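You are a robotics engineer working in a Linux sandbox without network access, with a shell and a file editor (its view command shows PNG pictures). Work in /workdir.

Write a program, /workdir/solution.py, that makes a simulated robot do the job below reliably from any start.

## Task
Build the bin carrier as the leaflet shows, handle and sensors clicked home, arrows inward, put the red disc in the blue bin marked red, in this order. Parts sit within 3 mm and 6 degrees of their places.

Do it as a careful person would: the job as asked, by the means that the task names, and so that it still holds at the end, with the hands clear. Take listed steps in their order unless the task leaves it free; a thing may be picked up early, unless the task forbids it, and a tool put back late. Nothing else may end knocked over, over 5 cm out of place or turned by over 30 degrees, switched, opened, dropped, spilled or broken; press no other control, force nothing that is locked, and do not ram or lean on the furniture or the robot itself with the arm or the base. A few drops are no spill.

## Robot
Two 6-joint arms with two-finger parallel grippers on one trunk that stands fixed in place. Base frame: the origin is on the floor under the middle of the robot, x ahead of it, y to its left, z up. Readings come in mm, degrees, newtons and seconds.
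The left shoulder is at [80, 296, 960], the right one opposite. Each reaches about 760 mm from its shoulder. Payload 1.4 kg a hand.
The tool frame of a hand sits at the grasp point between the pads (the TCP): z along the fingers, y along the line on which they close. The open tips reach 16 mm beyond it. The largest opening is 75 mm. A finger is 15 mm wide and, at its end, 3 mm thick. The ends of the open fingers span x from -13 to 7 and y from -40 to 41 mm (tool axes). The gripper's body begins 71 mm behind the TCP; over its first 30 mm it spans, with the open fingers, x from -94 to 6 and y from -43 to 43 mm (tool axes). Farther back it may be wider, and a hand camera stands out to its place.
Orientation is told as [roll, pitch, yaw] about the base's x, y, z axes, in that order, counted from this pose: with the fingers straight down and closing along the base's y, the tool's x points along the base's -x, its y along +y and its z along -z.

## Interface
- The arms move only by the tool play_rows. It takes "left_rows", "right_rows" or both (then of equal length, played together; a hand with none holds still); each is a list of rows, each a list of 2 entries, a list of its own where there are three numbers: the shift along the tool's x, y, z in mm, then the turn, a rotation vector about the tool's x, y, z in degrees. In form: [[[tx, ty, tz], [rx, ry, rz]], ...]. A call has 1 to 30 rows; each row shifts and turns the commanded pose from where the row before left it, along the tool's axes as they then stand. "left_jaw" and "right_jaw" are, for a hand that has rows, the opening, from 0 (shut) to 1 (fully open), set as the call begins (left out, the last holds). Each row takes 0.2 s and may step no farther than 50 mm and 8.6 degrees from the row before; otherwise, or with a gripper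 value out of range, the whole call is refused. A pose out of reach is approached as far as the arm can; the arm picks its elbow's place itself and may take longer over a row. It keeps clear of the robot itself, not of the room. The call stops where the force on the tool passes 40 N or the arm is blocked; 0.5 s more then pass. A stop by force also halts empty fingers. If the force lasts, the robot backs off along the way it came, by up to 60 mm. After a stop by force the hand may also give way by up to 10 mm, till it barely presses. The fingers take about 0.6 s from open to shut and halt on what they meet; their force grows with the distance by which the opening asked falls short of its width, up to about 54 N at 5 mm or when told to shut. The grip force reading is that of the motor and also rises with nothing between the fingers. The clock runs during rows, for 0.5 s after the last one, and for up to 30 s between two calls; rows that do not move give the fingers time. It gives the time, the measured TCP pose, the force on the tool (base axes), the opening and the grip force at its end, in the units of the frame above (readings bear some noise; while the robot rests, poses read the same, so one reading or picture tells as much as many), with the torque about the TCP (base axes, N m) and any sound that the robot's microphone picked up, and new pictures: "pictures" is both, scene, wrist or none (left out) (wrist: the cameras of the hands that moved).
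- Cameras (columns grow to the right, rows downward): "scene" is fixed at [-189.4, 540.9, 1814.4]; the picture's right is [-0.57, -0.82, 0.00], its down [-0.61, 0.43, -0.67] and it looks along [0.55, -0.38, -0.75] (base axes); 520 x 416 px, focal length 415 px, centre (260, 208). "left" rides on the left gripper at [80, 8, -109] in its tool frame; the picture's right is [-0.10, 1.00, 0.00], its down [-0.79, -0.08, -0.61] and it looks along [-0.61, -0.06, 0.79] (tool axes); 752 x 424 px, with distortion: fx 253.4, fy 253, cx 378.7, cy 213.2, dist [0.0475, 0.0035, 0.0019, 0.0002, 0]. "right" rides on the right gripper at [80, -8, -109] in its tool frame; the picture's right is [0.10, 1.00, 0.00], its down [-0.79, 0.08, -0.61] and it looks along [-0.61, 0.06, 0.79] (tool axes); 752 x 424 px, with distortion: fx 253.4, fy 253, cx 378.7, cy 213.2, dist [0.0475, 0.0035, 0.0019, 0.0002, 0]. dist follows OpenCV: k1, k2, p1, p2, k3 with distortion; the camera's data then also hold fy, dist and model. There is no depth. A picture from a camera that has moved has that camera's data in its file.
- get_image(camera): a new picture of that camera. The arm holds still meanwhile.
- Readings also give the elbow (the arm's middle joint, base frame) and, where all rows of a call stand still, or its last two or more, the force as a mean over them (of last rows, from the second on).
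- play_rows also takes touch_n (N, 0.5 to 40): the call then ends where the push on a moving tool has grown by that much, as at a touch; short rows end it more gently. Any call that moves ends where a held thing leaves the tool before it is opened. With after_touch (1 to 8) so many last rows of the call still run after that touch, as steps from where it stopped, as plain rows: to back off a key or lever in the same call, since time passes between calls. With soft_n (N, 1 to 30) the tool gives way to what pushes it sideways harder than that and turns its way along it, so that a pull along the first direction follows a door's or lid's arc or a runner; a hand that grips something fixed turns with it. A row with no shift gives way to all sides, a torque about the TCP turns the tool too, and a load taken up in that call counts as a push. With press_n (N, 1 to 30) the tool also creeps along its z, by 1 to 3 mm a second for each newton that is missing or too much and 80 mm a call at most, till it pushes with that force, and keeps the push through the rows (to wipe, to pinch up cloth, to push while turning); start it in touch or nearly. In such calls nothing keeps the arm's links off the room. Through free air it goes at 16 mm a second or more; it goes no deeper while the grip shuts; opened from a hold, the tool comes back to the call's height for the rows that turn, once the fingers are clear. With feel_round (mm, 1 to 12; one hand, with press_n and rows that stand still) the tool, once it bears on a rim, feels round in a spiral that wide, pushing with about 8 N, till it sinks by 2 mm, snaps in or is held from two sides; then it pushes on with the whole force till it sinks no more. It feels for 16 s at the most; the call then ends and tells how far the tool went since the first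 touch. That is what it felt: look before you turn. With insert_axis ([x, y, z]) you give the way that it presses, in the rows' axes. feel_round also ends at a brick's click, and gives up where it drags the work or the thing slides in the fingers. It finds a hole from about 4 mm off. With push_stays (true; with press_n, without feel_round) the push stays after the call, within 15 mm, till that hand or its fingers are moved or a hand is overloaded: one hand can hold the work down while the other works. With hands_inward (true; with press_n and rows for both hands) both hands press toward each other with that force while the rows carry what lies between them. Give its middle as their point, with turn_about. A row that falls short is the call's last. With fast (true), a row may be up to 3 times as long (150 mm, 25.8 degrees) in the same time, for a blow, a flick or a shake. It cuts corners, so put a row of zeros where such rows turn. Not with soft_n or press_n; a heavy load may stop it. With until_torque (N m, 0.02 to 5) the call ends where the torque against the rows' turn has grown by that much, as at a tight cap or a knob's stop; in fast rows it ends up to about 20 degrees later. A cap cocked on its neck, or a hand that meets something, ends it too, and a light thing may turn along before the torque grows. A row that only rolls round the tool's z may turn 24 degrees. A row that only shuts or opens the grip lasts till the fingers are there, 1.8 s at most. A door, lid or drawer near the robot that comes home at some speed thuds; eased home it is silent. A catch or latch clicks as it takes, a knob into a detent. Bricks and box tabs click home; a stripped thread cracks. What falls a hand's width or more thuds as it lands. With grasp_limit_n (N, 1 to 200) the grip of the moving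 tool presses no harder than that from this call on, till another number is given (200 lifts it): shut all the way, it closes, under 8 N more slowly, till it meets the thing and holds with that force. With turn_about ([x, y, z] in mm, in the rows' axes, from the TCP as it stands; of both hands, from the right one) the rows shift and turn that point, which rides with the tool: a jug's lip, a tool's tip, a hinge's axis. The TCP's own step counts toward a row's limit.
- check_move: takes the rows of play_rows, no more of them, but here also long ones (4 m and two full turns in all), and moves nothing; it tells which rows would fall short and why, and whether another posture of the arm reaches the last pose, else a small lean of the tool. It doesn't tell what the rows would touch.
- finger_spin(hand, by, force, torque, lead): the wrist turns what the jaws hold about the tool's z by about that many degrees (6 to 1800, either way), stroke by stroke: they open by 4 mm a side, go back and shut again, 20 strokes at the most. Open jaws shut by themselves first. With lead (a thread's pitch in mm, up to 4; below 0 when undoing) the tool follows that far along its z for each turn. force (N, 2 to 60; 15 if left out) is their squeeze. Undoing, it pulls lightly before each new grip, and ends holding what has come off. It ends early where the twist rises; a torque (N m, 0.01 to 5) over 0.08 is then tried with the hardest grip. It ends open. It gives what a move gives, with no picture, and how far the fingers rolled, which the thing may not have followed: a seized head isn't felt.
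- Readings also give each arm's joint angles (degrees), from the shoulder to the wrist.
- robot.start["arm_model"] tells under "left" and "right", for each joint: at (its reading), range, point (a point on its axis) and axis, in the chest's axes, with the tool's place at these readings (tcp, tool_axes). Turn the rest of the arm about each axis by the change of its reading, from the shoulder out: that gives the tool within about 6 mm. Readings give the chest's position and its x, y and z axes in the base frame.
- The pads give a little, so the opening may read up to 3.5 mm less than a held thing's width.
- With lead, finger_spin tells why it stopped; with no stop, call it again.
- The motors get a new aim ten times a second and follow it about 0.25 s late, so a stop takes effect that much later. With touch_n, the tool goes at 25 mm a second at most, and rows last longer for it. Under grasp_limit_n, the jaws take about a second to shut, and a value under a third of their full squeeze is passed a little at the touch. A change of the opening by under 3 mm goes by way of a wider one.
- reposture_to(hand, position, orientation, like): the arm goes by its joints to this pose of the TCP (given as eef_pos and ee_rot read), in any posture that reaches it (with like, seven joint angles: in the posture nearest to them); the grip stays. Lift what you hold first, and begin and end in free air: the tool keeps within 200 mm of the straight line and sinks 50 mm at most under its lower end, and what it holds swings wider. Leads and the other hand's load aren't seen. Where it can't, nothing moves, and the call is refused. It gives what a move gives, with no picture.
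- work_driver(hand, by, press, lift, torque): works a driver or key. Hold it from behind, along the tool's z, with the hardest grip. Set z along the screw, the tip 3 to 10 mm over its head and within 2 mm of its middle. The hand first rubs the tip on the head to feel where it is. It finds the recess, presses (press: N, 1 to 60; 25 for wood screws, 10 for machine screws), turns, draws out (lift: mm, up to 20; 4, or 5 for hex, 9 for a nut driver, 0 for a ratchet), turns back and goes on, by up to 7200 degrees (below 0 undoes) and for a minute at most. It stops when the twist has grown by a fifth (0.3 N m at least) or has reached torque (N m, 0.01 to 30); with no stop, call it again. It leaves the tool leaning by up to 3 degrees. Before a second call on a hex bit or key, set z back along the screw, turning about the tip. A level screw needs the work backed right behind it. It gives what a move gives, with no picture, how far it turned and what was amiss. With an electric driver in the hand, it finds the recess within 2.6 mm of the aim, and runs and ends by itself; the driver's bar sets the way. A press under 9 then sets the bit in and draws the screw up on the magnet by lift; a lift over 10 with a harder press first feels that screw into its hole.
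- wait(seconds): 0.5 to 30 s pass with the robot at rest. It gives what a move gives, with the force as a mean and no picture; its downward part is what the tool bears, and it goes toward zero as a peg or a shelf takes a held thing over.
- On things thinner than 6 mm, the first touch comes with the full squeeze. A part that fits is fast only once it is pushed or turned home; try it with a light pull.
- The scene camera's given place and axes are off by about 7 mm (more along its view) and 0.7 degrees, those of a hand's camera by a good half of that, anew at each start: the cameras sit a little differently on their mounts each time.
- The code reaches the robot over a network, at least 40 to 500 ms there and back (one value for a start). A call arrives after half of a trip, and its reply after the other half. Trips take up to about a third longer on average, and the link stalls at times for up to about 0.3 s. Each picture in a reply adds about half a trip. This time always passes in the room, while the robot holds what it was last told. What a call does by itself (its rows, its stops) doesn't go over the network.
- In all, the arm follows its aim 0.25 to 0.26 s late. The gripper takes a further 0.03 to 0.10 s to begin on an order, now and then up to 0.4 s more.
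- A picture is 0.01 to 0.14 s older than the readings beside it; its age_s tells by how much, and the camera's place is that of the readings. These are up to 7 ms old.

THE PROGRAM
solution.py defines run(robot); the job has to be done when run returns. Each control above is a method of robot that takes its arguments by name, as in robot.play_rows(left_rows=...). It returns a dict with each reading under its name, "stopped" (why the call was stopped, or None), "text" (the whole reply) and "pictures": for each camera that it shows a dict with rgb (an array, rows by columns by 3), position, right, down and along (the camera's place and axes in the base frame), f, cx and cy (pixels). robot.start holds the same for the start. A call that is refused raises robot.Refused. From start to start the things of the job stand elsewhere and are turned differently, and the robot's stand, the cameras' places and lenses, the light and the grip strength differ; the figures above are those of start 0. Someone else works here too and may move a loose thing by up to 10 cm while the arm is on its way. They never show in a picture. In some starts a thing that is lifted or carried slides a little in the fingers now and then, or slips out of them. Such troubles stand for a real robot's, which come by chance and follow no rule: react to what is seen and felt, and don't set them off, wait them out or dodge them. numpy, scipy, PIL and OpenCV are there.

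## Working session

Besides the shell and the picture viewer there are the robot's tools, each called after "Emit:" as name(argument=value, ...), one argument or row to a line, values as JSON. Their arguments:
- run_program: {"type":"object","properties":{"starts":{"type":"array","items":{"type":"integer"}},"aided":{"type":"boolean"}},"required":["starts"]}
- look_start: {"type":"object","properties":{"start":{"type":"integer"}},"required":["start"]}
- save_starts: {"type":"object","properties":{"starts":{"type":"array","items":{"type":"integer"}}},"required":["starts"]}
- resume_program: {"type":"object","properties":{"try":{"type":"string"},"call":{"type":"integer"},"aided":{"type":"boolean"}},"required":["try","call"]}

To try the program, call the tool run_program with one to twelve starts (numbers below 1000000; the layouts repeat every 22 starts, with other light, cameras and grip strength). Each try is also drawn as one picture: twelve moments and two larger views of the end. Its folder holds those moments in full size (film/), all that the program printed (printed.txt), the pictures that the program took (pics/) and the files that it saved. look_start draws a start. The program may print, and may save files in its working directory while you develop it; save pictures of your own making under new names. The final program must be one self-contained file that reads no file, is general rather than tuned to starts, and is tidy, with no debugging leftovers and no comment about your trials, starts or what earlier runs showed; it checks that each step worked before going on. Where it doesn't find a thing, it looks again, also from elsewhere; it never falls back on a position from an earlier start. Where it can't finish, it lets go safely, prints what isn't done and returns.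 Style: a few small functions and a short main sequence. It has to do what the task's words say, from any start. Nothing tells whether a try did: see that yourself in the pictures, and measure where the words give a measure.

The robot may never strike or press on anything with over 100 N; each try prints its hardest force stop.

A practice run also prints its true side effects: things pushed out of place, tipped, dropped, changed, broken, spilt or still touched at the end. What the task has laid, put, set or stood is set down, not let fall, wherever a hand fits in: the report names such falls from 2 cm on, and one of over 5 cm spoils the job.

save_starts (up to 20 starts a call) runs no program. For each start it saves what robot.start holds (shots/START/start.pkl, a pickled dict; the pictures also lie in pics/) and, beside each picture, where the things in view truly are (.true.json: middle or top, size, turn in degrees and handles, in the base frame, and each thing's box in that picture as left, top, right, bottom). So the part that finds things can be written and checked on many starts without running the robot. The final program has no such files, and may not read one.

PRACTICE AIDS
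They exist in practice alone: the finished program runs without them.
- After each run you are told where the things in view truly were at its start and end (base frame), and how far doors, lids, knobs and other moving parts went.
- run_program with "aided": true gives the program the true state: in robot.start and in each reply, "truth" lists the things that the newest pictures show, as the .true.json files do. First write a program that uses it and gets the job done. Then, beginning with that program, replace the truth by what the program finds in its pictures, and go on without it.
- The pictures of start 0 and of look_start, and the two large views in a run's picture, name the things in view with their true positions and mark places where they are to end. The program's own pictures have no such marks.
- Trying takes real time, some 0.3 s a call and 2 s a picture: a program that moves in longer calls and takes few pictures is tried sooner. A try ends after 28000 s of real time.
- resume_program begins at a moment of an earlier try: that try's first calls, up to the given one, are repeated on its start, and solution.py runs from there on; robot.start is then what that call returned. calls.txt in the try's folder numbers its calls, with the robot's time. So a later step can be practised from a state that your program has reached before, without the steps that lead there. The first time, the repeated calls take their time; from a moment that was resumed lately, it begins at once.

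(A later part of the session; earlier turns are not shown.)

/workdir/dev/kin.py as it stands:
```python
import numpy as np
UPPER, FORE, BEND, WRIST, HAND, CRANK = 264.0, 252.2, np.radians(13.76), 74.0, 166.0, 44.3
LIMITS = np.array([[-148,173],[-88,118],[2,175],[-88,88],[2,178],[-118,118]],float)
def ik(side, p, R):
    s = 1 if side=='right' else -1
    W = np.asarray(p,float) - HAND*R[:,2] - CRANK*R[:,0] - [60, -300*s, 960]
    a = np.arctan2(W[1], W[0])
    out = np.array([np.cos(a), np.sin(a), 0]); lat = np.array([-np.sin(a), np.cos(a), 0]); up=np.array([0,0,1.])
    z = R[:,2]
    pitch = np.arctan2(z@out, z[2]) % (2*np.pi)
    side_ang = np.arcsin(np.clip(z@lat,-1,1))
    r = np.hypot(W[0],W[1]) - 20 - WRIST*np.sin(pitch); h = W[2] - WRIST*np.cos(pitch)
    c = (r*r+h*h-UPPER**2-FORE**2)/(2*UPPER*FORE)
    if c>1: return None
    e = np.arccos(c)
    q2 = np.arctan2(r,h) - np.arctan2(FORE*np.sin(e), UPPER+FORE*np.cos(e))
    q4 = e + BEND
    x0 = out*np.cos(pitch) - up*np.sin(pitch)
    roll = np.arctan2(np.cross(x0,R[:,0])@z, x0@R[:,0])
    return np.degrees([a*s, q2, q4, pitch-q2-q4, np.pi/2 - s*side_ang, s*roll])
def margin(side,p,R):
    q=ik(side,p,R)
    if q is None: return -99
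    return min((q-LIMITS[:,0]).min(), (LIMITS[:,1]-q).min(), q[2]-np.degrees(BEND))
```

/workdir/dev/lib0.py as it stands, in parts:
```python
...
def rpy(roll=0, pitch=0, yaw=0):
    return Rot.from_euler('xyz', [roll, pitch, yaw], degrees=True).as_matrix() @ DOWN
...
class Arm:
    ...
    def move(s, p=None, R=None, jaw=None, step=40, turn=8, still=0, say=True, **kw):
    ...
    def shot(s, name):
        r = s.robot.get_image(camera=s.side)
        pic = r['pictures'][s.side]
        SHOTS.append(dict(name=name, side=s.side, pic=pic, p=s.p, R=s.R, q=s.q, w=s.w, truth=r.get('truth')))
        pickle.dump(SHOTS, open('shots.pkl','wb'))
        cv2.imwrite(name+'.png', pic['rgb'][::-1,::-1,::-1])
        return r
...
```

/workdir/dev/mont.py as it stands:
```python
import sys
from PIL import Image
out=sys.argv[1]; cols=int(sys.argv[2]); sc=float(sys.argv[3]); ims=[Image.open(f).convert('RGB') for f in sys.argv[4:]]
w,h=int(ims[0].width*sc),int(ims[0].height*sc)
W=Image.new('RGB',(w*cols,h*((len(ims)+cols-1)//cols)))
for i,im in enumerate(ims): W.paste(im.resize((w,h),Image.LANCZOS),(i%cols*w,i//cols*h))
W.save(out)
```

Emit:
run_program(
  starts=[0],
  aided=true,
)

```text
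start 0: the program crashed; ended at 56 s after 36 calls; force stops 0; side effects: bc plate is still touched; picture: runs/005_start0/film.png
truly, at the start (base frame, mm): carrier plate middle [512.0, -5.0, 876.0], turned -90.0 degrees; bin guide middle [407.0, -293.0, 866.0], turned -88.0 degrees; bin guide middle [409.0, -345.0, 866.0], turned -88.0 degrees; bin guide middle [411.0, -397.0, 866.0], turned -88.0 degrees; bin guide middle [413.0, -449.0, 866.0], turned -88.0 degrees; splash shield middle [552.0, 432.0, 906.0], turned -90.0 degrees; carrier bin middle [434.0, 569.0, 895.0], turned -90.0 degrees; carrier bin middle [435.0, 432.0, 895.0], turned -90.0 degrees; carrier bin middle [435.0, 295.0, 895.0], turned -90.0 degrees; bin sensor middle [369.0, -508.0, 865.0], turned -88.0 degrees; bin sensor middle [415.0, -506.0, 865.0], turned -88.0 degrees; bin sensor middle [461.0, -505.0, 865.0], turned -88.0 degrees; pull handle middle [419.0, -626.0, 876.0], turned 2.0 degrees; red disc middle [417.0, -570.0, 890.0], turned 92.0 degrees; blue bin marked red top [442.0, 569.0, 859.0], turned -90.0 degrees; guide parts tray middle [413.0, -458.0, 869.0], turned -88.0 degrees
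truly, at the end (base frame, mm): carrier plate middle [513.0, -5.0, 876.0], turned -90.0 degrees; bin guide middle [407.0, -293.0, 866.0], turned -88.0 degrees; bin guide middle [409.0, -345.0, 866.0], turned -88.0 degrees; splash shield middle [552.0, 432.0, 906.0], turned -90.0 degrees; carrier bin middle [434.0, 569.0, 895.0], turned -90.0 degrees; carrier bin middle [435.0, 432.0, 895.0], turned -90.0 degrees; carrier bin middle [435.0, 295.0, 895.0], turned -90.0 degrees; bin sensor middle [369.0, -508.0, 865.0], turned -88.0 degrees; bin sensor middle [415.0, -506.0, 865.0], turned -88.0 degrees; pull handle middle [419.0, -626.0, 876.0], turned 2.0 degrees; red disc middle [417.0, -570.0, 890.0], turned 92.0 degrees; blue bin marked red top [442.0, 569.0, 859.0], turned -90.0 degrees; bin kit tray middle [465.0, 432.0, 866.0], turned -90.0 degrees; second cupboard door middle [309.0, 59.0, 470.0], turned to 0.0 degrees (shut 0.0, open 110.0)
truly, parts that move: second cupboard door turns from 0 (shut) to 110 (open) degrees: 0 at the start, 0 to 0 on the way, 0 at the end
3]
[385. -15. 900.] p [383.2 -17.  901.6] dq [ 0.  -0.4  0.4  0.3  0.2 -0.4] f [-7.6 -6.2 -2.1] None
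[385. -15. 875.] p [384.9 -15.9 878.4] dq [ 0.  -0.7  0.4 -0.1  0.2 -0.4] f [ 0.3  0.8 -0.6] None
[385. -15. 870.] p [385.6 -16.1 873.6] dq [-0.1 -0.4 -0.1  0.3  0.2 -0.4] f [-0.8  0.7  0.8] None
[385. -15. 865.] p [385.5 -15.1 869.1] dq [ 0.  -0.5 -0.2  0.3  0.2 -0.4] f [0.3 0.4 1.2] None
[385. -15. 860.] p [385.3 -15.1 867.8] dq [ 0.1 -0.6 -0.7  1.   0.2 -0.3] f [1.2 0.9 3.2] None
[385. -15. 855.] p [385.4 -15.5 867.7] dq [-0.  -1.1 -1.1  1.6  0.1 -0.3] f [3.3 3.2 5.7] None
[385. -15. 850.] p [385.2 -15.3 867.4] dq [ 0.  -1.8 -0.9  1.8  0.1 -0.3] f [2.1 1.7 8.1] None
[385. -15. 840.] p [384.9 -15.5 867.3] dq [-0.  -2.5 -1.9  3.4  0.  -0.3] f [ 2.8  2.  12.3] None
[385. -15. 830.] p [384.7 -15.5 866.9] dq [-0.2 -3.7 -2.1  4.3 -0.4 -0.4] f [ 3.5  0.5 15.1] None
[385. -15. 850.] p [384.9 -15.3 867.4] dq [-0.2 -2.5  0.3  0.8 -0.4 -0.4] f [-2.9 -3.9  4.7] None
[385. -15. 860.] p [386.3 -14.6 868. ] dq [-0.2 -1.3  0.4 -0.2 -0.4 -0.4] f [-3.2 -3.1  0.7] None
[385. -15. 865.] p [385.1 -14.7 870.8] dq [-0.1 -1.2  0.8 -0.5 -0.4 -0.4] f [-2.5 -2.9 -1.1] None
[385. -15. 870.] p [384.7 -14.3 873.8] dq [-0.  -0.8  0.6 -0.4 -0.4 -0.3] f [-1.6 -2.2  0.9] None
[393. -15. 870.] p [389.9 -13.1 870.8] dq [ 0.3 -0.5  0.7 -0.3 -0.4  0.1] f [-1.7 -0.7  0.3] None
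[401. -15. 870.] p [399.8 -13.3 872.4] dq [ 0.1 -0.4  0.2 -0.1 -0.4  0. ] f [-1.3 -1.4 -0.6] None
[409. -15. 870.] p [403.6 -12.5 872.5] dq [ 0.5 -0.6  0.6  0.3 -0.5  0.2] f [-2.1 -1.3  0.7] None
[417. -15. 870.] p [404.3 -12.3 873.4] dq [ 0.9 -1.2  1.7  0.8 -0.9  0.2] f [-3.9 -0.6  0.3] None
[425. -15. 870.] p [406.  -11.7 874.8] dq [ 1.1 -0.4  0.3  3.  -1.7  0.2] f [-0.9  1.7  1.2] None
[433. -15. 870.] p [407.8 -10.9 876.3] dq [ 1.3  0.1 -0.5  4.7 -2.5  0.2] f [6.1 6.8 5.8] None
[441. -15. 870.] p [399.8 -18.6 865.6] dq [ 1.6  1.5  0.6  7.6 -2.7  0.3] f [ 2.1  5.9 -1.1] None
Traceback (most recent call last):
  File "solution.py", line 86, in run
    mv(R,R.cp+[8,0,0],still=2)
    ~~^^^^^^^^^^^^^^^^^^^^^^^^
  File "solution.py", line 71, in mv
    dq=ik(A.side,A.p,A.R)-ik(A.side,A.cp,A.cR)
       ~~~~~~~~~~~~~~~~~~^~~~~~~~~~~~~~~~~~~~~
TypeError: unsupported operand type(s) for -: 'float' and 'NoneType'
```

```bash
cd /workdir; sed 's/  */ /g' runs/005_start0/printed.txt
```

```text
before [-2.8 -1.9 2.1] [0.1 0.2 0.4] after [-1.4 0.3 -0.2] [0.3 0.1 0.3]
before [-2.1 -1.6 -1.6] [0.2 0.3 0.4] after [-1.8 1.1 1.1] [0.3 0.1 0.4]
before [-5. -1.2 0.4] [-0.2 0.3 0.1] after [-0.7 -0.3 0.3] [ 0. -0.2 0.3]
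before [-3.5 -0.3 0.9] [-0.3 0.2 0.1] after [-1.3 -0.9 -0.9] [-0.2 -0. 0.2]
before [-0.7 0.8 -2.5] [-0.2 -0. 0.1] after [-0.8 -1. -0.6] [-0.2 -0. 0.3]
before [-0.7 0.9 -2.5] [0.1 0.3 0.4] after [-2.7 0.6 -2.7] [0.1 0.4 0.3]
[385. -15. 900.] p [383.2 -17. 901.6] dq [ 0. -0.4 0.4 0.3 0.2 -0.4] f [-7.6 -6.2 -2.1] None
[385. -15. 875.] p [384.9 -15.9 878.4] dq [ 0. -0.7 0.4 -0.1 0.2 -0.4] f [ 0.3 0.8 -0.6] None
[385. -15. 870.] p [385.6 -16.1 873.6] dq [-0.1 -0.4 -0.1 0.3 0.2 -0.4] f [-0.8 0.7 0.8] None
[385. -15. 865.] p [385.5 -15.1 869.1] dq [ 0. -0.5 -0.2 0.3 0.2 -0.4] f [0.3 0.4 1.2] None
[385. -15. 860.] p [385.3 -15.1 867.8] dq [ 0.1 -0.6 -0.7 1. 0.2 -0.3] f [1.2 0.9 3.2] None
[385. -15. 855.] p [385.4 -15.5 867.7] dq [-0. -1.1 -1.1 1.6 0.1 -0.3] f [3.3 3.2 5.7] None
[385. -15. 850.] p [385.2 -15.3 867.4] dq [ 0. -1.8 -0.9 1.8 0.1 -0.3] f [2.1 1.7 8.1] None
[385. -15. 840.] p [384.9 -15.5 867.3] dq [-0. -2.5 -1.9 3.4 0. -0.3] f [ 2.8 2. 12.3] None
[385. -15. 830.] p [384.7 -15.5 866.9] dq [-0.2 -3.7 -2.1 4.3 -0.4 -0.4] f [ 3.5 0.5 15.1] None
[385. -15. 850.] p [384.9 -15.3 867.4] dq [-0.2 -2.5 0.3 0.8 -0.4 -0.4] f [-2.9 -3.9 4.7] None
[385. -15. 860.] p [386.3 -14.6 868. ] dq [-0.2 -1.3 0.4 -0.2 -0.4 -0.4] f [-3.2 -3.1 0.7] None
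[385. -15. 865.] p [385.1 -14.7 870.8] dq [-0.1 -1.2 0.8 -0.5 -0.4 -0.4] f [-2.5 -2.9 -1.1] None
[385. -15. 870.] p [384.7 -14.3 873.8] dq [-0. -0.8 0.6 -0.4 -0.4 -0.3] f [-1.6 -2.2 0.9] None
[393. -15. 870.] p [389.9 -13.1 870.8] dq [ 0.3 -0.5 0.7 -0.3 -0.4 0.1] f [-1.7 -0.7 0.3] None
[401. -15. 870.] p [399.8 -13.3 872.4] dq [ 0.1 -0.4 0.2 -0.1 -0.4 0. ] f [-1.3 -1.4 -0.6] None
[409. -15. 870.] p [403.6 -12.5 872.5] dq [ 0.5 -0.6 0.6 0.3 -0.5 0.2] f [-2.1 -1.3 0.7] None
[417. -15. 870.] p [404.3 -12.3 873.4] dq [ 0.9 -1.2 1.7 0.8 -0.9 0.2] f [-3.9 -0.6 0.3] None
[425. -15. 870.] p [406. -11.7 874.8] dq [ 1.1 -0.4 0.3 3. -1.7 0.2] f [-0.9 1.7 1.2] None
[433. -15. 870.] p [407.8 -10.9 876.3] dq [ 1.3 0.1 -0.5 4.7 -2.5 0.2] f [6.1 6.8 5.8] None
[441. -15. 870.] p [399.8 -18.6 865.6] dq [ 1.6 1.5 0.6 7.6 -2.7 0.3] f [ 2.1 5.9 -1.1] None
Traceback (most recent call last):
 File "solution.py", line 86, in run
 mv(R,R.cp+[8,0,0],still=2)
 ~~^^^^^^^^^^^^^^^^^^^^^^^^
 File "solution.py", line 71, in mv
 dq=ik(A.side,A.p,A.R)-ik(A.side,A.cp,A.cR)
 ~~~~~~~~~~~~~~~~~~^~~~~~~~~~~~~~~~~~~~~
TypeError: unsupported operand type(s) for -: 'float' and 'NoneType'
```

View /workdir/pics/a.png

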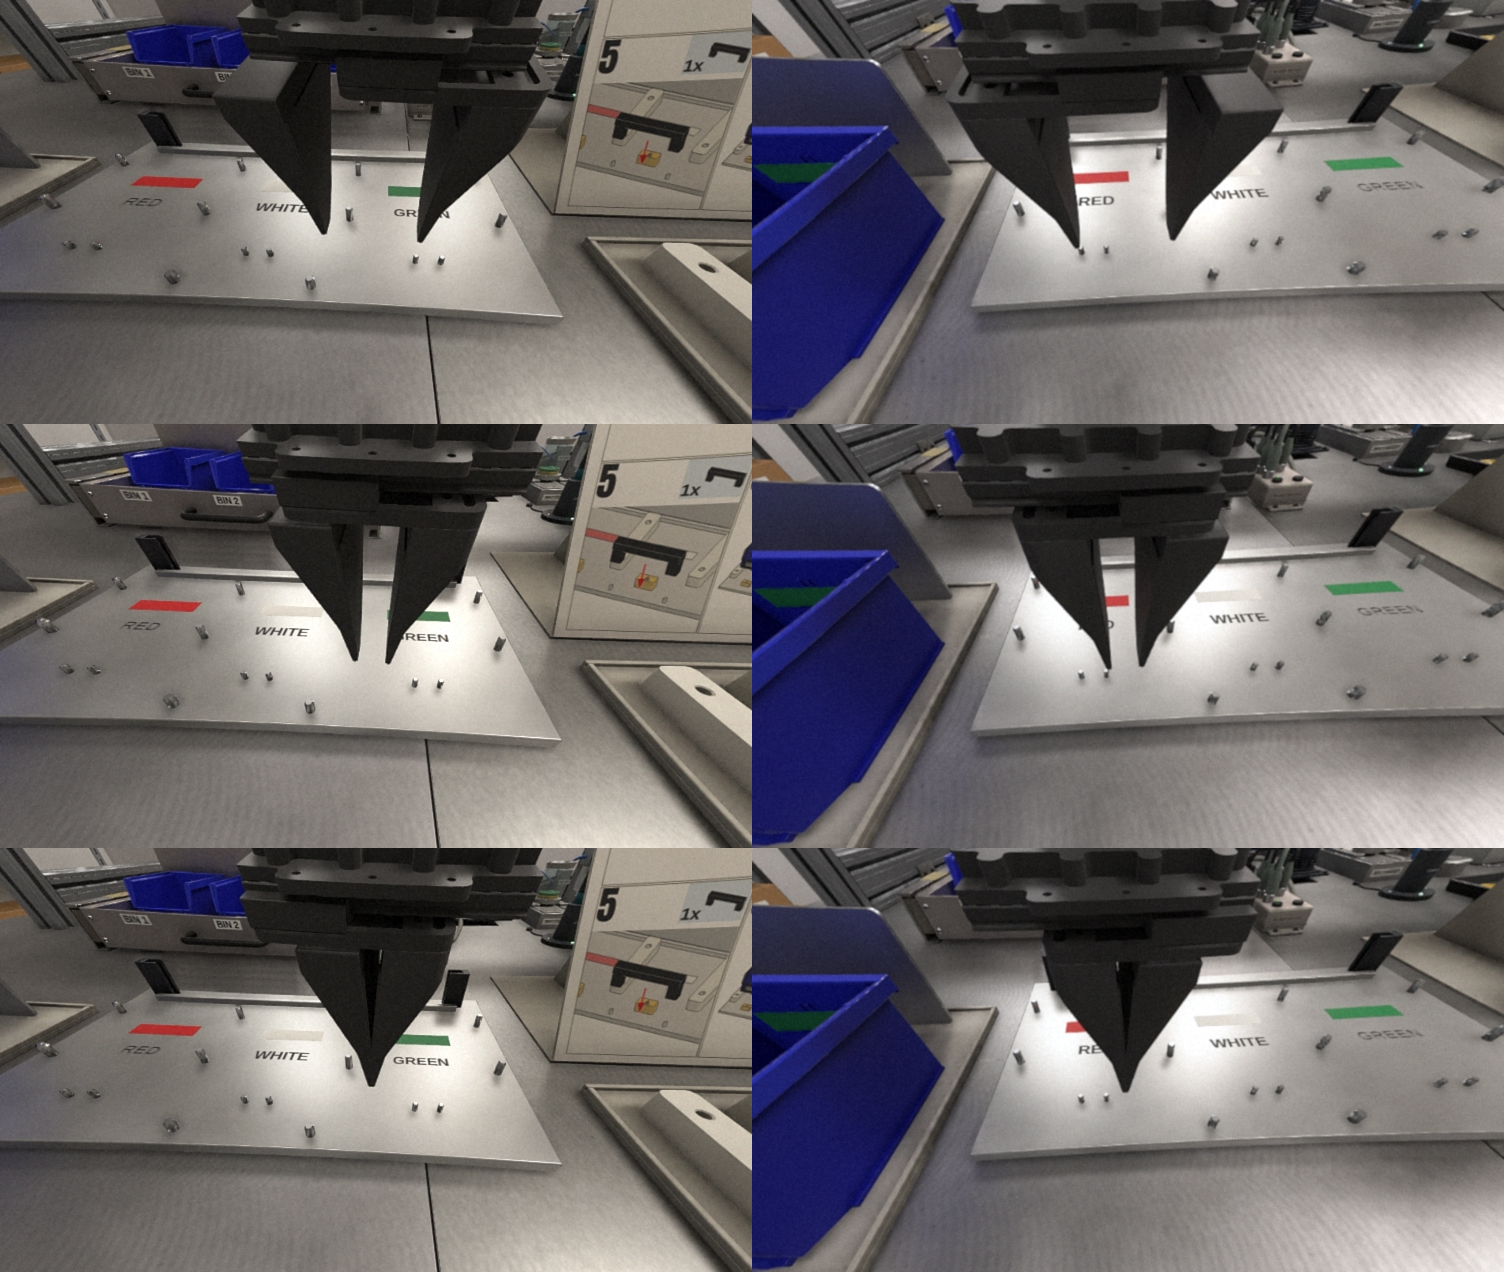

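```bash
cd /workdir; cat > dev/crop.py <<'E'
import sys
from PIL import Image
# out cols w h scale  file:x:y ...
out=sys.argv[1]; cols,w,h,sc=map(int,sys.argv[2:6]); it=sys.argv[6:]
W=Image.new('RGB',(w*sc*cols,h*sc*((len(it)+cols-1)//cols)))
for i,s in enumerate(it):
    f,x,y=s.split(':');x=int(x);y=int(y)
    im=Image.open(f).convert('RGB').crop((x,y,x+w,y+h)).resize((w*sc,h*sc),Image.BICUBIC).point(lambda v:int(255*(v/255)**0.65))
    W.paste(im,(i%cols*w*sc,i//cols*h*sc))
W.save(out)
E
R=runs/003_start0; python3 dev/crop.py pics/a.png 4 90 80 4 $R/p4.png:340:285 $R/p1.png:445:255 $R/p7.png:310:245 $R/p7.png:30:335 $R/p3.png:360:230 $R/parts.png:220:285 $R/guides.png:305:344 $R/p4.png:350:344 $R/handle.png:305:200 $R/handle.png:370:210 $R/p1.png:100:160 $R/parts.png:325:275
```

```text
(no output)
```

View /workdir/pics/a.png

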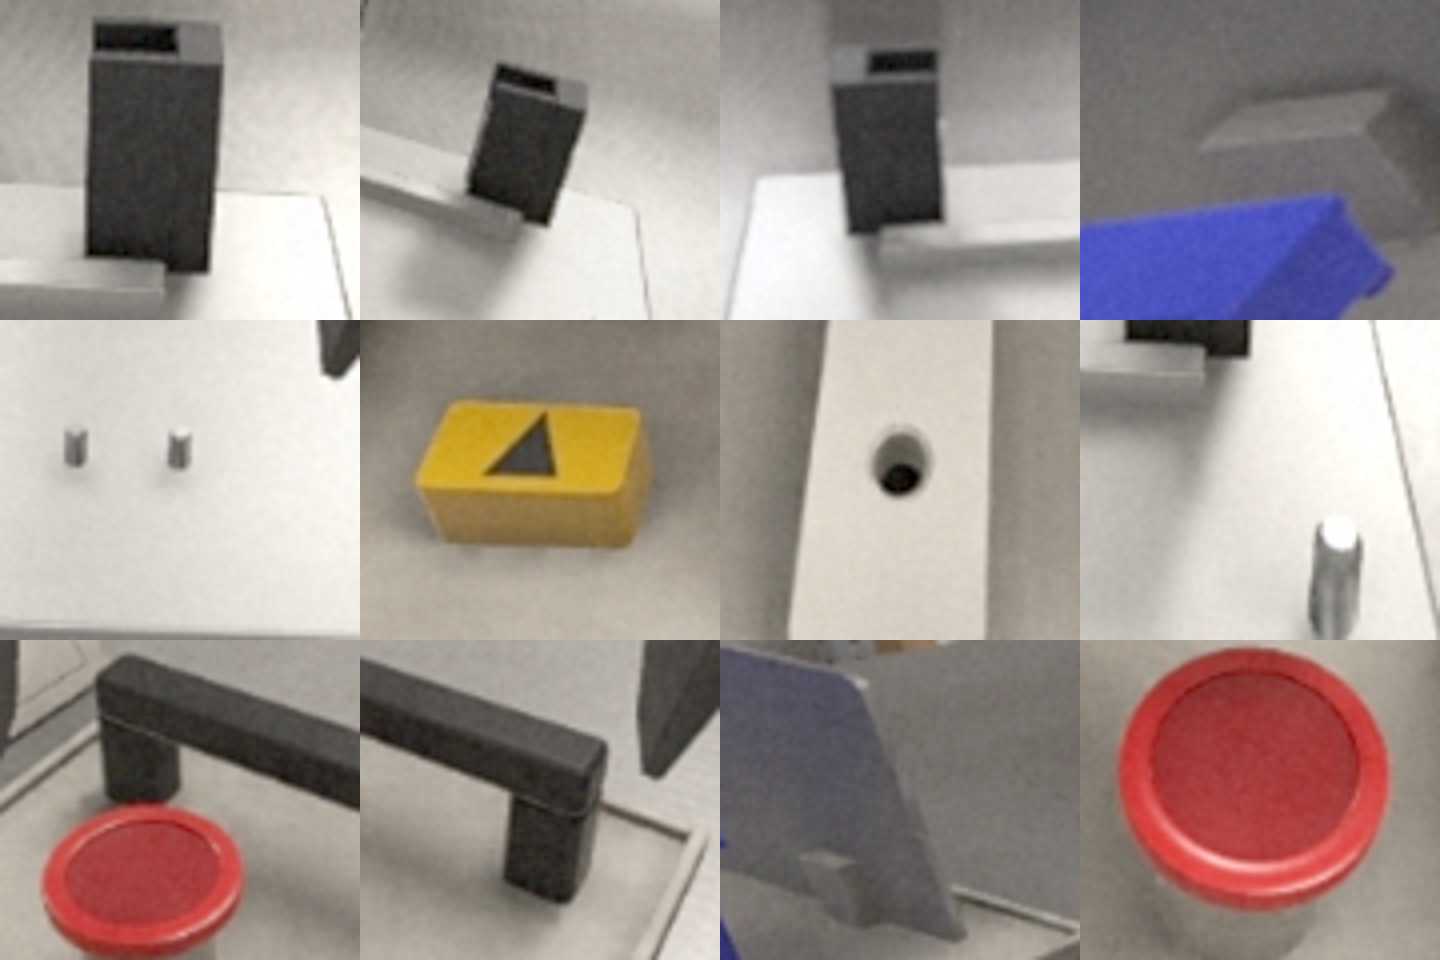

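```bash
cd /workdir; cat > dev/e5.py <<'E'
def plan():
    P=[('right',[259,-592,1000],(0,-10,0),75,None),('left',[299,260,1000],(0,-10,0),75,None),
    ('right',[400,-540,985],(0,-10,0),75,'tray1'),('right',[420,-600,935],(0,-15,0),50,'tray2'),('right',[420,-500,910],(0,-10,0),50,'tray3'),
    ('right',[400,-350,910],(0,-15,0),40,'tray4'),('right',[440,-380,990],(0,-8,0),75,'tray5'),('right',[400,-300,980],(0,-10,0),0,None)]
    V=[([420,-120,960],(0,-8,0)),([420,-100,960],(0,-8,25)),([400,-190,905],(0,-15,0)),([400,-70,905],(0,-15,0)),([400,45,905],(0,-20,0)),([330,110,905],(0,-20,0)),
       ([340,-10,905],(0,-5,0)),([340,-10,930],(0,-10,90)),([400,-50,960],(0,-10,60)),([480,-120,935],(0,-12,30)),([480,-130,940],(0,-5,80)),([440,-60,925],(0,-8,10))]
    V[10]=([480,-130,945],(10,-15,80))
    for i,(p,o) in enumerate(V): P.append(('right',p,o,[0,22,30][i%3],f'rp{i}'))
    P+=[('right',[380,-250,980],(0,-10,0),75,None),('left',[380,430,1040],(0,-15,0),75,'bins1'),('left',[460,430,1020],(0,-18,0),0,'bins2'),('left',[420,560,1000],(0,-20,0),40,'bins3'),('left',[440,345,975],(0,-20,0),30,'bins4'),
        ('left',[480,340,1020],(-20,0,-90),30,'shield1'),('left',[520,400,1000],(-18,10,-90),30,'shield2'),('left',[400,200,1020],(0,-15,0),0,None)]
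    for i,(p,o) in enumerate(V):
        if i==2: p=[400,-150,925]
        P.append(('left',[p[0],-p[1]-20*(p[1]<-40),p[2]],(-o[0],o[1],-o[2]),[0,22,30][i%3],f'lp{i}'))
    P+=[('left',[360,110,1000],(0,-35,-90),75,None),('right',[350,-60,930],(0,0,0),20,None),('left',[360,100,1000],(0,-35,-90),75,'hand1'),('right',[350,-60,930],(0,0,-70),20,None),('left',[360,100,1000],(0,-35,-90),75,'hand2')]
    return P
def run(robot):
    A={s:Arm(robot,s) for s in ('left','right')}
    for s,p,o,j,n in plan():
        A[s].move(p,rpy(*o),jaw=j,still=2,say=False)
        if np.linalg.norm(A[s].p-p)>12 or A[s].r['stopped']: print('short',s,p,A[s].r['stopped'])
        if n: A[s].shot(n)
if __name__=='__main__':
    last={}
    for s,p,o,j,n in plan():
        p=np.array(p);R=rpy(*o); p0,R0=last.get(s,(p,R)); rv=Rot.from_matrix(R0.T@R).as_rotvec()
        m=min(margin(s,p0+(p-p0)*t,R0@Rot.from_rotvec(rv*t).as_matrix()) for t in np.linspace(0,1,15)); last[s]=p,R
        if m<3: print(s,p,o,ik(s,p,R),m)
E
cat dev/lib0.py dev/kin.py dev/e5.py > solution.py; python3 solution.py
```

```text
right [ 480 -130  945] (10, -15, 80) [ 20.3  57.6  25.9  97.7  72.1 -61.3] -9.732239248984271
right [440 -60 925] (0, -8, 10) [31.3 45.4 53.  74.2 92.9 21.1] -9.732239248984271
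left [ 480  340 1020] (-20, 0, -90) None -99
left [ 520  400 1000] (-18, 10, -90) None -99
left [ 400  200 1020] (0, -15, 0) [16.4 15.  77.7 72.9 94.2 15.9] -99
left [480 110 945] (-10, -15, -80) None -99
left [440  40 925] (0, -8, -10) [33.4 49.4 45.9 77.4 93.2 23.2] -99
```

```bash
cd /workdir; sed -i "s/(10,-15,80)/(-12,-15,80)/; s/(-20,0,-90)/(20,0,-90)/; s/(-18,10,-90)/(22,10,-90)/" dev/e5.py; cat dev/lib0.py dev/kin.py dev/e5.py > solution.py; python3 solution.py
```

```text
(no output)
```

Emit:
run_program(
  starts=[6,13,14,1],
  aided=true,
)

```text
start 6: the program ran to its end; ended at 112 s after 82 calls; force stops 0; side effects: none; picture: runs/006_start6/film.png
truly, at the start (base frame, mm): carrier plate middle [457.0, -19.0, 876.0], turned -86.0 degrees; bin guide middle [392.0, -278.0, 866.0], turned -90.0 degrees; bin guide middle [391.0, -330.0, 866.0], turned -90.0 degrees; bin guide middle [391.0, -382.0, 866.0], turned -90.0 degrees; bin guide middle [391.0, -434.0, 866.0], turned -90.0 degrees; splash shield middle [585.0, 416.0, 906.0], turned -89.0 degrees; carrier bin middle [464.0, 550.0, 895.0], turned -89.0 degrees; carrier bin middle [467.0, 413.0, 895.0], turned -89.0 degrees; carrier bin middle [470.0, 276.0, 895.0], turned -89.0 degrees; bin sensor middle [345.0, -491.0, 865.0], turned -90.0 degrees; bin sensor middle [391.0, -491.0, 865.0], turned -90.0 degrees; bin sensor middle [437.0, -491.0, 865.0], turned -90.0 degrees; pull handle middle [391.0, -611.0, 876.0], turned 0.0 degrees; red disc middle [391.0, -555.0, 890.0], turned 90.0 degrees; blue bin marked red top [471.0, 550.0, 859.0], turned -89.0 degrees; guide parts tray middle [391.0, -443.0, 869.0], turned -90.0 degrees
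truly, at the end (base frame, mm): carrier plate middle [457.0, -19.0, 876.0], turned -86.0 degrees; bin guide middle [392.0, -278.0, 866.0], turned -90.0 degrees; bin guide middle [391.0, -330.0, 866.0], turned -90.0 degrees; bin guide middle [391.0, -382.0, 866.0], turned -90.0 degrees; bin guide middle [391.0, -434.0, 866.0], turned -90.0 degrees; splash shield middle [585.0, 416.0, 906.0], turned -89.0 degrees; carrier bin middle [464.0, 550.0, 895.0], turned -89.0 degrees; carrier bin middle [467.0, 413.0, 895.0], turned -89.0 degrees; carrier bin middle [470.0, 276.0, 895.0], turned -89.0 degrees; bin sensor middle [345.0, -491.0, 865.0], turned -90.0 degrees; bin sensor middle [391.0, -491.0, 865.0], turned -90.0 degrees; bin sensor middle [437.0, -491.0, 865.0], turned -90.0 degrees; pull handle middle [391.0, -611.0, 876.0], turned 0.0 degrees; red disc middle [391.0, -555.0, 890.0], turned 90.0 degrees; bin kit tray middle [497.0, 414.0, 866.0], turned -89.0 degrees; guide parts tray middle [391.0, -443.0, 869.0], turned -90.0 degrees
short right [330, 110, 905] None
short right [340, -10, 905] None
short right [340, -10, 930] None
short right [400, -50, 960] None
short right [480, -120, 935] None
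short right [480, -130, 945] None
short right [440, -60, 925] None
short right [380, -250, 980] None
short right [350, -60, 930] None
short right [350, -60, 930] None

start 13: the program ran to its end; ended at 113 s after 82 calls; force stops 0; side effects: none; picture: runs/006_start13/film.png
truly, at the start (base frame, mm): carrier plate middle [451.0, -17.0, 876.0], turned -86.0 degrees; bin guide middle [416.0, -281.0, 866.0], turned -91.0 degrees; bin guide middle [415.0, -333.0, 866.0], turned -91.0 degrees; bin guide middle [414.0, -385.0, 866.0], turned -91.0 degrees; bin guide middle [413.0, -437.0, 866.0], turned -91.0 degrees; splash shield middle [567.0, 441.0, 906.0], turned -82.0 degrees; carrier bin middle [432.0, 561.0, 895.0], turned -82.0 degrees; carrier bin middle [451.0, 425.0, 895.0], turned -82.0 degrees; carrier bin middle [470.0, 290.0, 895.0], turned -82.0 degrees; bin sensor middle [366.0, -493.0, 865.0], turned -91.0 degrees; bin sensor middle [412.0, -494.0, 865.0], turned -91.0 degrees; bin sensor middle [458.0, -495.0, 865.0], turned -91.0 degrees; pull handle middle [409.0, -614.0, 876.0], turned -1.0 degrees; red disc middle [410.0, -558.0, 890.0], turned 89.0 degrees; blue bin marked red top [440.0, 562.0, 859.0], turned -82.0 degrees; guide parts tray middle [413.0, -446.0, 869.0], turned -91.0 degrees
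truly, at the end (base frame, mm): carrier plate middle [451.0, -17.0, 876.0], turned -86.0 degrees; bin guide middle [416.0, -281.0, 866.0], turned -91.0 degrees; bin guide middle [415.0, -333.0, 866.0], turned -91.0 degrees; bin guide middle [414.0, -385.0, 866.0], turned -91.0 degrees; bin guide middle [413.0, -437.0, 866.0], turned -91.0 degrees; splash shield middle [567.0, 441.0, 906.0], turned -82.0 degrees; carrier bin middle [432.0, 561.0, 895.0], turned -82.0 degrees; carrier bin middle [451.0, 425.0, 895.0], turned -82.0 degrees; carrier bin middle [470.0, 290.0, 895.0], turned -82.0 degrees; bin sensor middle [366.0, -493.0, 865.0], turned -91.0 degrees; bin sensor middle [412.0, -494.0, 865.0], turned -91.0 degrees; bin sensor middle [458.0, -495.0, 865.0], turned -91.0 degrees; pull handle middle [409.0, -614.0, 876.0], turned -1.0 degrees; red disc middle [410.0, -550.0, 890.0], turned 86.0 degrees; bin kit tray middle [481.0, 430.0, 866.0], turned -82.0 degrees; guide parts tray middle [413.0, -446.0, 869.0], turned -91.0 degrees
truly, parts that move: second cupboard door turns from 0 (shut) to 110 (open) degrees: 0 at the start, 0 to 0 on the way, 0 at the end
short right [340, -10, 905] None
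short right [340, -10, 930] None
short right [480, -130, 945] None
short right [440, -60, 925] None
short right [380, -250, 980] None

start 14: the program ran to its end; ended at 122 s after 82 calls; force stops 0; side effects: none; picture: runs/006_start14/film.png
truly, at the start (base frame, mm): carrier plate middle [487.0, -13.0, 876.0], turned -101.0 degrees; bin guide middle [390.0, -290.0, 866.0], turned -90.0 degrees; bin guide middle [390.0, -342.0, 866.0], turned -90.0 degrees; bin guide middle [394.0, -398.0, 866.0], turned -84.0 degrees; bin guide middle [390.0, -446.0, 866.0], turned -90.0 degrees; splash shield middle [552.0, 433.0, 906.0], turned -87.0 degrees; carrier bin middle [428.0, 565.0, 895.0], turned -87.0 degrees; carrier bin middle [435.0, 428.0, 895.0], turned -87.0 degrees; carrier bin middle [441.0, 291.0, 895.0], turned -87.0 degrees; bin sensor middle [344.0, -503.0, 865.0], turned -90.0 degrees; bin sensor middle [390.0, -503.0, 865.0], turned -90.0 degrees; bin sensor middle [436.0, -503.0, 865.0], turned -90.0 degrees; pull handle middle [390.0, -623.0, 876.0], turned 0.0 degrees; red disc middle [390.0, -567.0, 890.0], turned 90.0 degrees; blue bin marked red top [436.0, 565.0, 859.0], turned -87.0 degrees; guide parts tray middle [390.0, -455.0, 869.0], turned -90.0 degrees
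truly, at the end (base frame, mm): carrier plate middle [487.0, -13.0, 876.0], turned -101.0 degrees; bin guide middle [390.0, -290.0, 866.0], turned -90.0 degrees; bin guide middle [390.0, -342.0, 866.0], turned -90.0 degrees; bin guide middle [394.0, -398.0, 866.0], turned -84.0 degrees; bin guide middle [390.0, -446.0, 866.0], turned -90.0 degrees; splash shield middle [552.0, 433.0, 906.0], turned -87.0 degrees; carrier bin middle [428.0, 565.0, 895.0], turned -87.0 degrees; carrier bin middle [435.0, 428.0, 895.0], turned -87.0 degrees; carrier bin middle [441.0, 291.0, 895.0], turned -87.0 degrees; bin sensor middle [344.0, -503.0, 865.0], turned -90.0 degrees; bin sensor middle [390.0, -503.0, 865.0], turned -90.0 degrees; bin sensor middle [436.0, -503.0, 865.0], turned -90.0 degrees; pull handle middle [390.0, -623.0, 876.0], turned 0.0 degrees; red disc middle [390.0, -567.0, 890.0], turned 90.0 degrees; blue bin marked red top [436.0, 565.0, 859.0], turned -87.0 degrees; bin kit tray middle [465.0, 430.0, 866.0], turned -87.0 degrees
short right [340, -10, 905] None
short right [340, -10, 930] None
short right [400, -50, 960] None
short right [480, -120, 935] None
short right [480, -130, 945] None
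short right [440, -60, 925] None
short right [380, -250, 980] None
short right [350, -60, 930] None
short right [350, -60, 930] None

start 1: the program ran to its end; ended at 116 s after 82 calls; force stops 0; side effects: none; picture: runs/006_start1/film.png
truly, at the start (base frame, mm): carrier plate middle [531.0, -15.0, 876.0], turned -86.0 degrees; bin guide middle [411.0, -286.0, 866.0], turned -95.0 degrees; bin guide middle [407.0, -338.0, 866.0], turned -95.0 degrees; bin guide middle [403.0, -390.0, 866.0], turned -95.0 degrees; bin guide middle [399.0, -442.0, 866.0], turned -95.0 degrees; splash shield middle [569.0, 417.0, 906.0], turned -92.0 degrees; carrier bin middle [456.0, 558.0, 895.0], turned -92.0 degrees; carrier bin middle [451.0, 421.0, 895.0], turned -92.0 degrees; carrier bin middle [447.0, 284.0, 895.0], turned -92.0 degrees; bin sensor middle [348.0, -495.0, 865.0], turned -95.0 degrees; bin sensor middle [394.0, -499.0, 865.0], turned -95.0 degrees; bin sensor middle [440.0, -502.0, 865.0], turned -95.0 degrees; pull handle middle [385.0, -618.0, 876.0], turned -5.0 degrees; red disc middle [389.0, -563.0, 890.0], turned 85.0 degrees; blue bin marked red top [464.0, 558.0, 859.0], turned -92.0 degrees; guide parts tray middle [398.0, -451.0, 869.0], turned -95.0 degrees
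truly, at the end (base frame, mm): carrier plate middle [531.0, -15.0, 876.0], turned -86.0 degrees; bin guide middle [411.0, -286.0, 866.0], turned -95.0 degrees; bin guide middle [407.0, -338.0, 866.0], turned -95.0 degrees; bin guide middle [403.0, -390.0, 866.0], turned -95.0 degrees; bin guide middle [399.0, -442.0, 866.0], turned -95.0 degrees; splash shield middle [569.0, 417.0, 906.0], turned -92.0 degrees; carrier bin middle [456.0, 558.0, 895.0], turned -92.0 degrees; carrier bin middle [451.0, 421.0, 895.0], turned -92.0 degrees; carrier bin middle [477.0, 286.0, 895.0], turned -92.0 degrees; bin sensor middle [348.0, -495.0, 865.0], turned -95.0 degrees; bin sensor middle [394.0, -499.0, 865.0], turned -95.0 degrees; bin sensor middle [440.0, -502.0, 865.0], turned -95.0 degrees; red disc middle [389.0, -563.0, 890.0], turned 85.0 degrees; blue bin marked red top [464.0, 558.0, 859.0], turned -92.0 degrees; bin kit tray middle [482.0, 420.0, 866.0], turned -92.0 degrees; guide parts tray middle [398.0, -451.0, 869.0], turned -95.0 degrees
short right [340, -10, 930] None
short right [350, -60, 930] None
```

```bash
cd /workdir; ls runs
```

```text
002_start0
003_start0
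004_start0
005_start0
006_start1
006_start13
006_start14
006_start6
```

```bash
cd /workdir/runs; python3 ../dev/mont.py ../pics/a.png 2 1 006_start13/hand1.png 006_start13/hand2.png 006_start6/shield2.png 006_start13/bins2.png 006_start1/rp0.png 006_start13/lp0.png
```

```text
(no output)
```

View /workdir/pics/a.png

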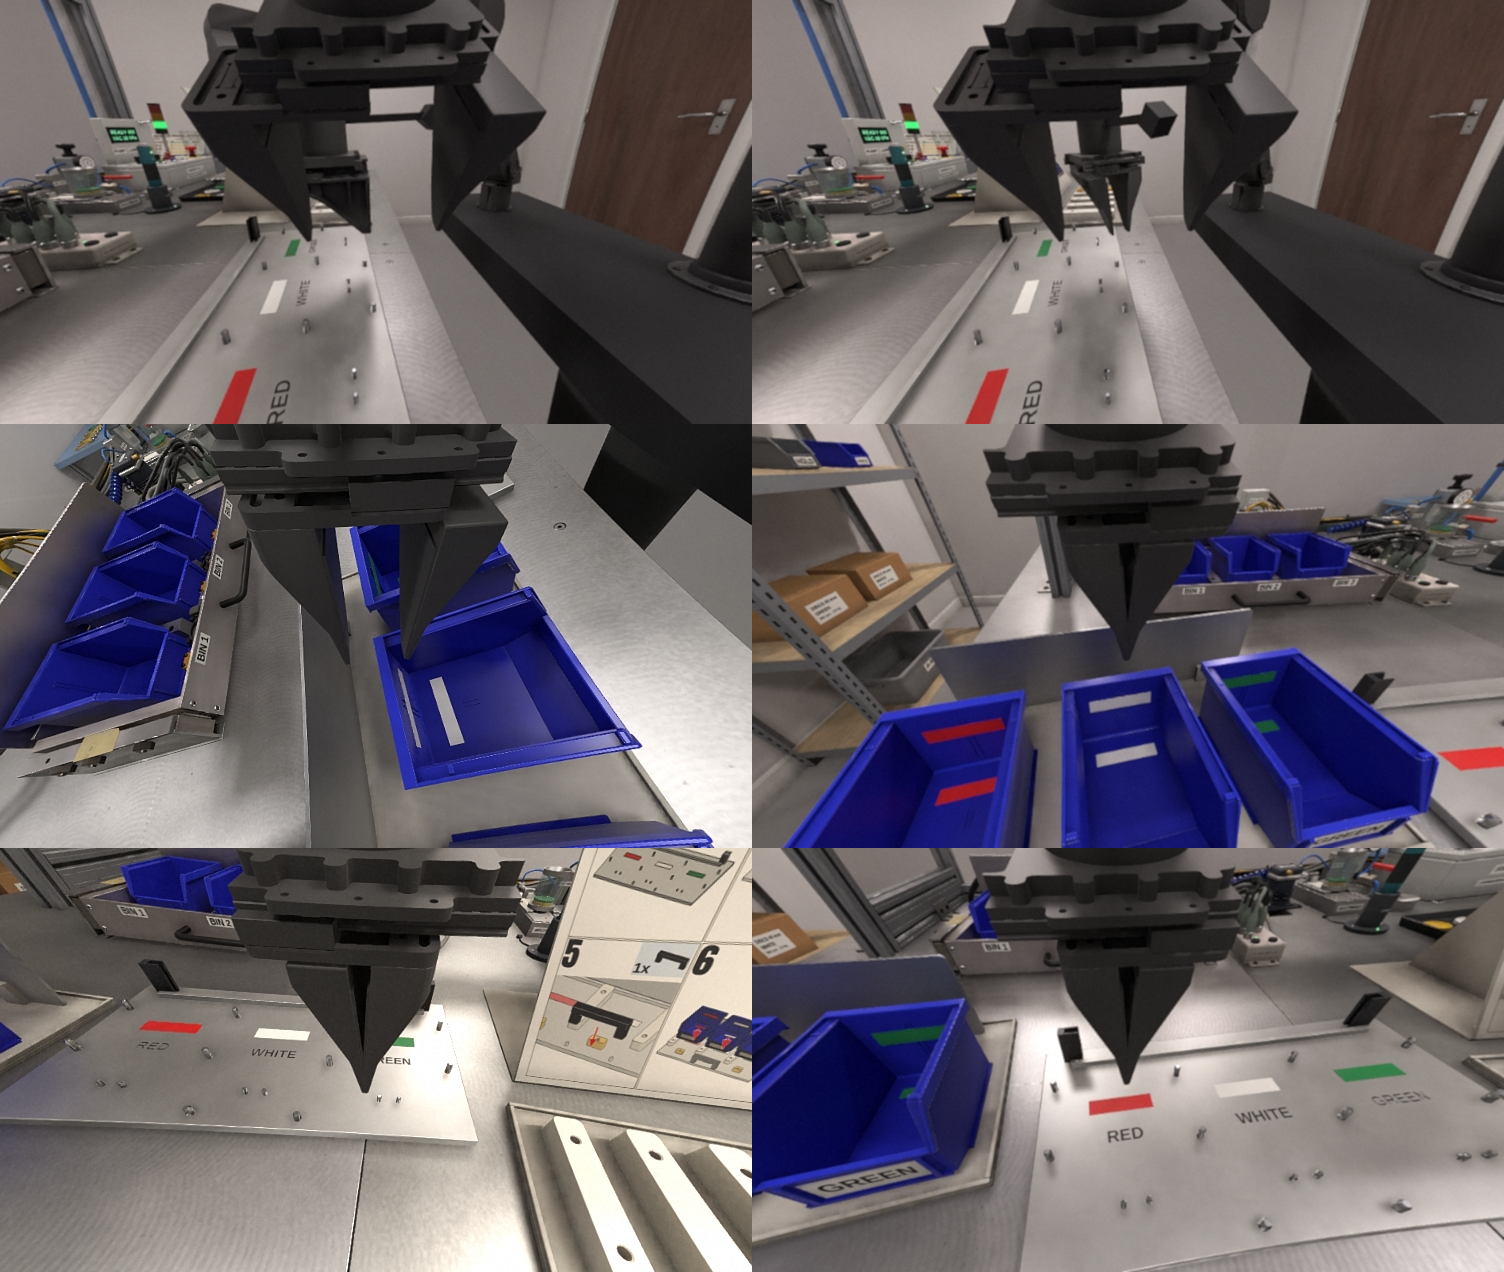

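```bash
cd /workdir; cat > dev/t2.py <<'E'
exec(open('dev/lib0.py').read())
import os
for s in range(12):
    d=pickle.load(open(f'shots/{s}/start.pkl','rb'))
    for side in ('left','right')[s%2:s%2+1]:
        c=d['pictures'][side];R=rpy(*d[side+'_ee_rot']);p=np.array(d[side+'_eef_pos'])
        print(s,side,c['rgb'].shape,c['f'],c['cx'],c['cy'],list(c['dist'].tolist()),R.T@(c['position']-p),np.round(R.T@c['along'],3).tolist())
from scipy.optimize import least_squares
S={s['name']:s for s in pickle.load(open('runs/004_start0/shots.pkl','rb'))}
def proj(s,X):
    pic=s['pic'];Rc=np.array([pic['right'],pic['down'],pic['along']]).T
    K=np.array([[pic['f'],0,pic['cx']],[0,pic['fy'],pic['cy']],[0,0,1]])
    return np.array([751,423])-cv2.projectPoints(((s['p']+s['R']@X-pic['position'])@Rc)[None],np.zeros(3),np.zeros(3),K,np.array(pic['dist']))[0][0,0]
for n,ob in dict(tip=[('rj75',1,305,232),('rj50',1,326,234),('rj0',1,370,237),('rj75',-1,442,244),('rj50',-1,419,242)],A=[('rj75',1,174,93),('rj50',1,214,95),('rj15',1,269,101),('rj0',1,295,104)],
   A2=[('rj75',-1,602,88),('rj50',-1,550,85),('rj15',-1,486,81)],C=[('rj75',1,236,37),('rj50',1,262,50)],B=[('rj75',1,241,98),('rj50',1,279,101),('rj0',1,355,108)]).items():
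    r=least_squares(lambda x:np.concatenate([proj(S[k],np.array([x[0],sg*(x[1]+S[k]['w']/2),x[2]]))-(u,v) for k,sg,u,v in ob]),[0,0,0]);print(n,r.x,r.fun.std())
E
python3 dev/t2.py; python3 dev/crop.py pics/a.png 2 150 150 5 runs/006_start6/hand1.png:290:100 runs/006_start13/hand2.png:295:90
```

```text
0 left (424, 752, 3) 253.4 378.7 213.2 [0.0475, 0.0035, 0.0019, 0.0002, 0.0] [  80.4    7.8 -109. ] [-0.609, -0.061, 0.791]
1 right (424, 752, 3) 253.4 378.7 213.2 [0.0475, 0.0035, 0.0019, 0.0002, 0.0] [  79.6   -7.6 -108.1] [-0.609, 0.059, 0.791]
2 left (424, 752, 3) 253.4 378.7 213.2 [0.0475, 0.0035, 0.0019, 0.0002, 0.0] [  80.3    7.8 -109.1] [-0.608, -0.06, 0.792]
3 right (424, 752, 3) 253.4 378.7 213.2 [0.0475, 0.0035, 0.0019, 0.0002, 0.0] [  80.4   -7.2 -108. ] [-0.609, 0.061, 0.791]
4 left (424, 752, 3) 253.4 378.7 213.2 [0.0475, 0.0035, 0.0019, 0.0002, 0.0] [  79.8    8.2 -109. ] [-0.608, -0.059, 0.791]
5 right (424, 752, 3) 253.4 378.7 213.2 [0.0475, 0.0035, 0.0019, 0.0002, 0.0] [  80.8   -8.3 -108. ] [-0.61, 0.059, 0.79]
6 left (424, 752, 3) 253.4 378.7 213.2 [0.0475, 0.0035, 0.0019, 0.0002, 0.0] [  80.1    7.4 -109.1] [-0.609, -0.059, 0.791]
7 right (424, 752, 3) 253.4 378.7 213.2 [0.0475, 0.0035, 0.0019, 0.0002, 0.0] [  80.3   -7.3 -108.3] [-0.61, 0.061, 0.79]
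8 left (424, 752, 3) 253.4 378.7 213.2 [0.0475, 0.0035, 0.0019, 0.0002, 0.0] [  79.8    7.7 -109.2] [-0.61, -0.058, 0.79]
9 right (424, 752, 3) 253.4 378.7 213.2 [0.0475, 0.0035, 0.0019, 0.0002, 0.0] [  80.6   -8.7 -108.1] [-0.609, 0.062, 0.791]
10 left (424, 752, 3) 253.4 378.7 213.2 [0.0475, 0.0035, 0.0019, 0.0002, 0.0] [  80.5    7.9 -109.3] [-0.609, -0.06, 0.79]
11 right (424, 752, 3) 253.4 378.7 213.2 [0.0475, 0.0035, 0.0019, 0.0002, 0.0] [  79.4   -7.8 -108.2] [-0.611, 0.06, 0.79]
tip [ 5.9  1.3 14.6] 0.2658813050421022
A [  8.8  23.9 -66. ] 0.9407615289943996
A2 [  4.1  24.8 -72. ] 1.3520064398586458
C [-47.3  30.9 -59.9] 3.985418992983638
B [  4.9   5.7 -63.7] 0.8056213183908131
```

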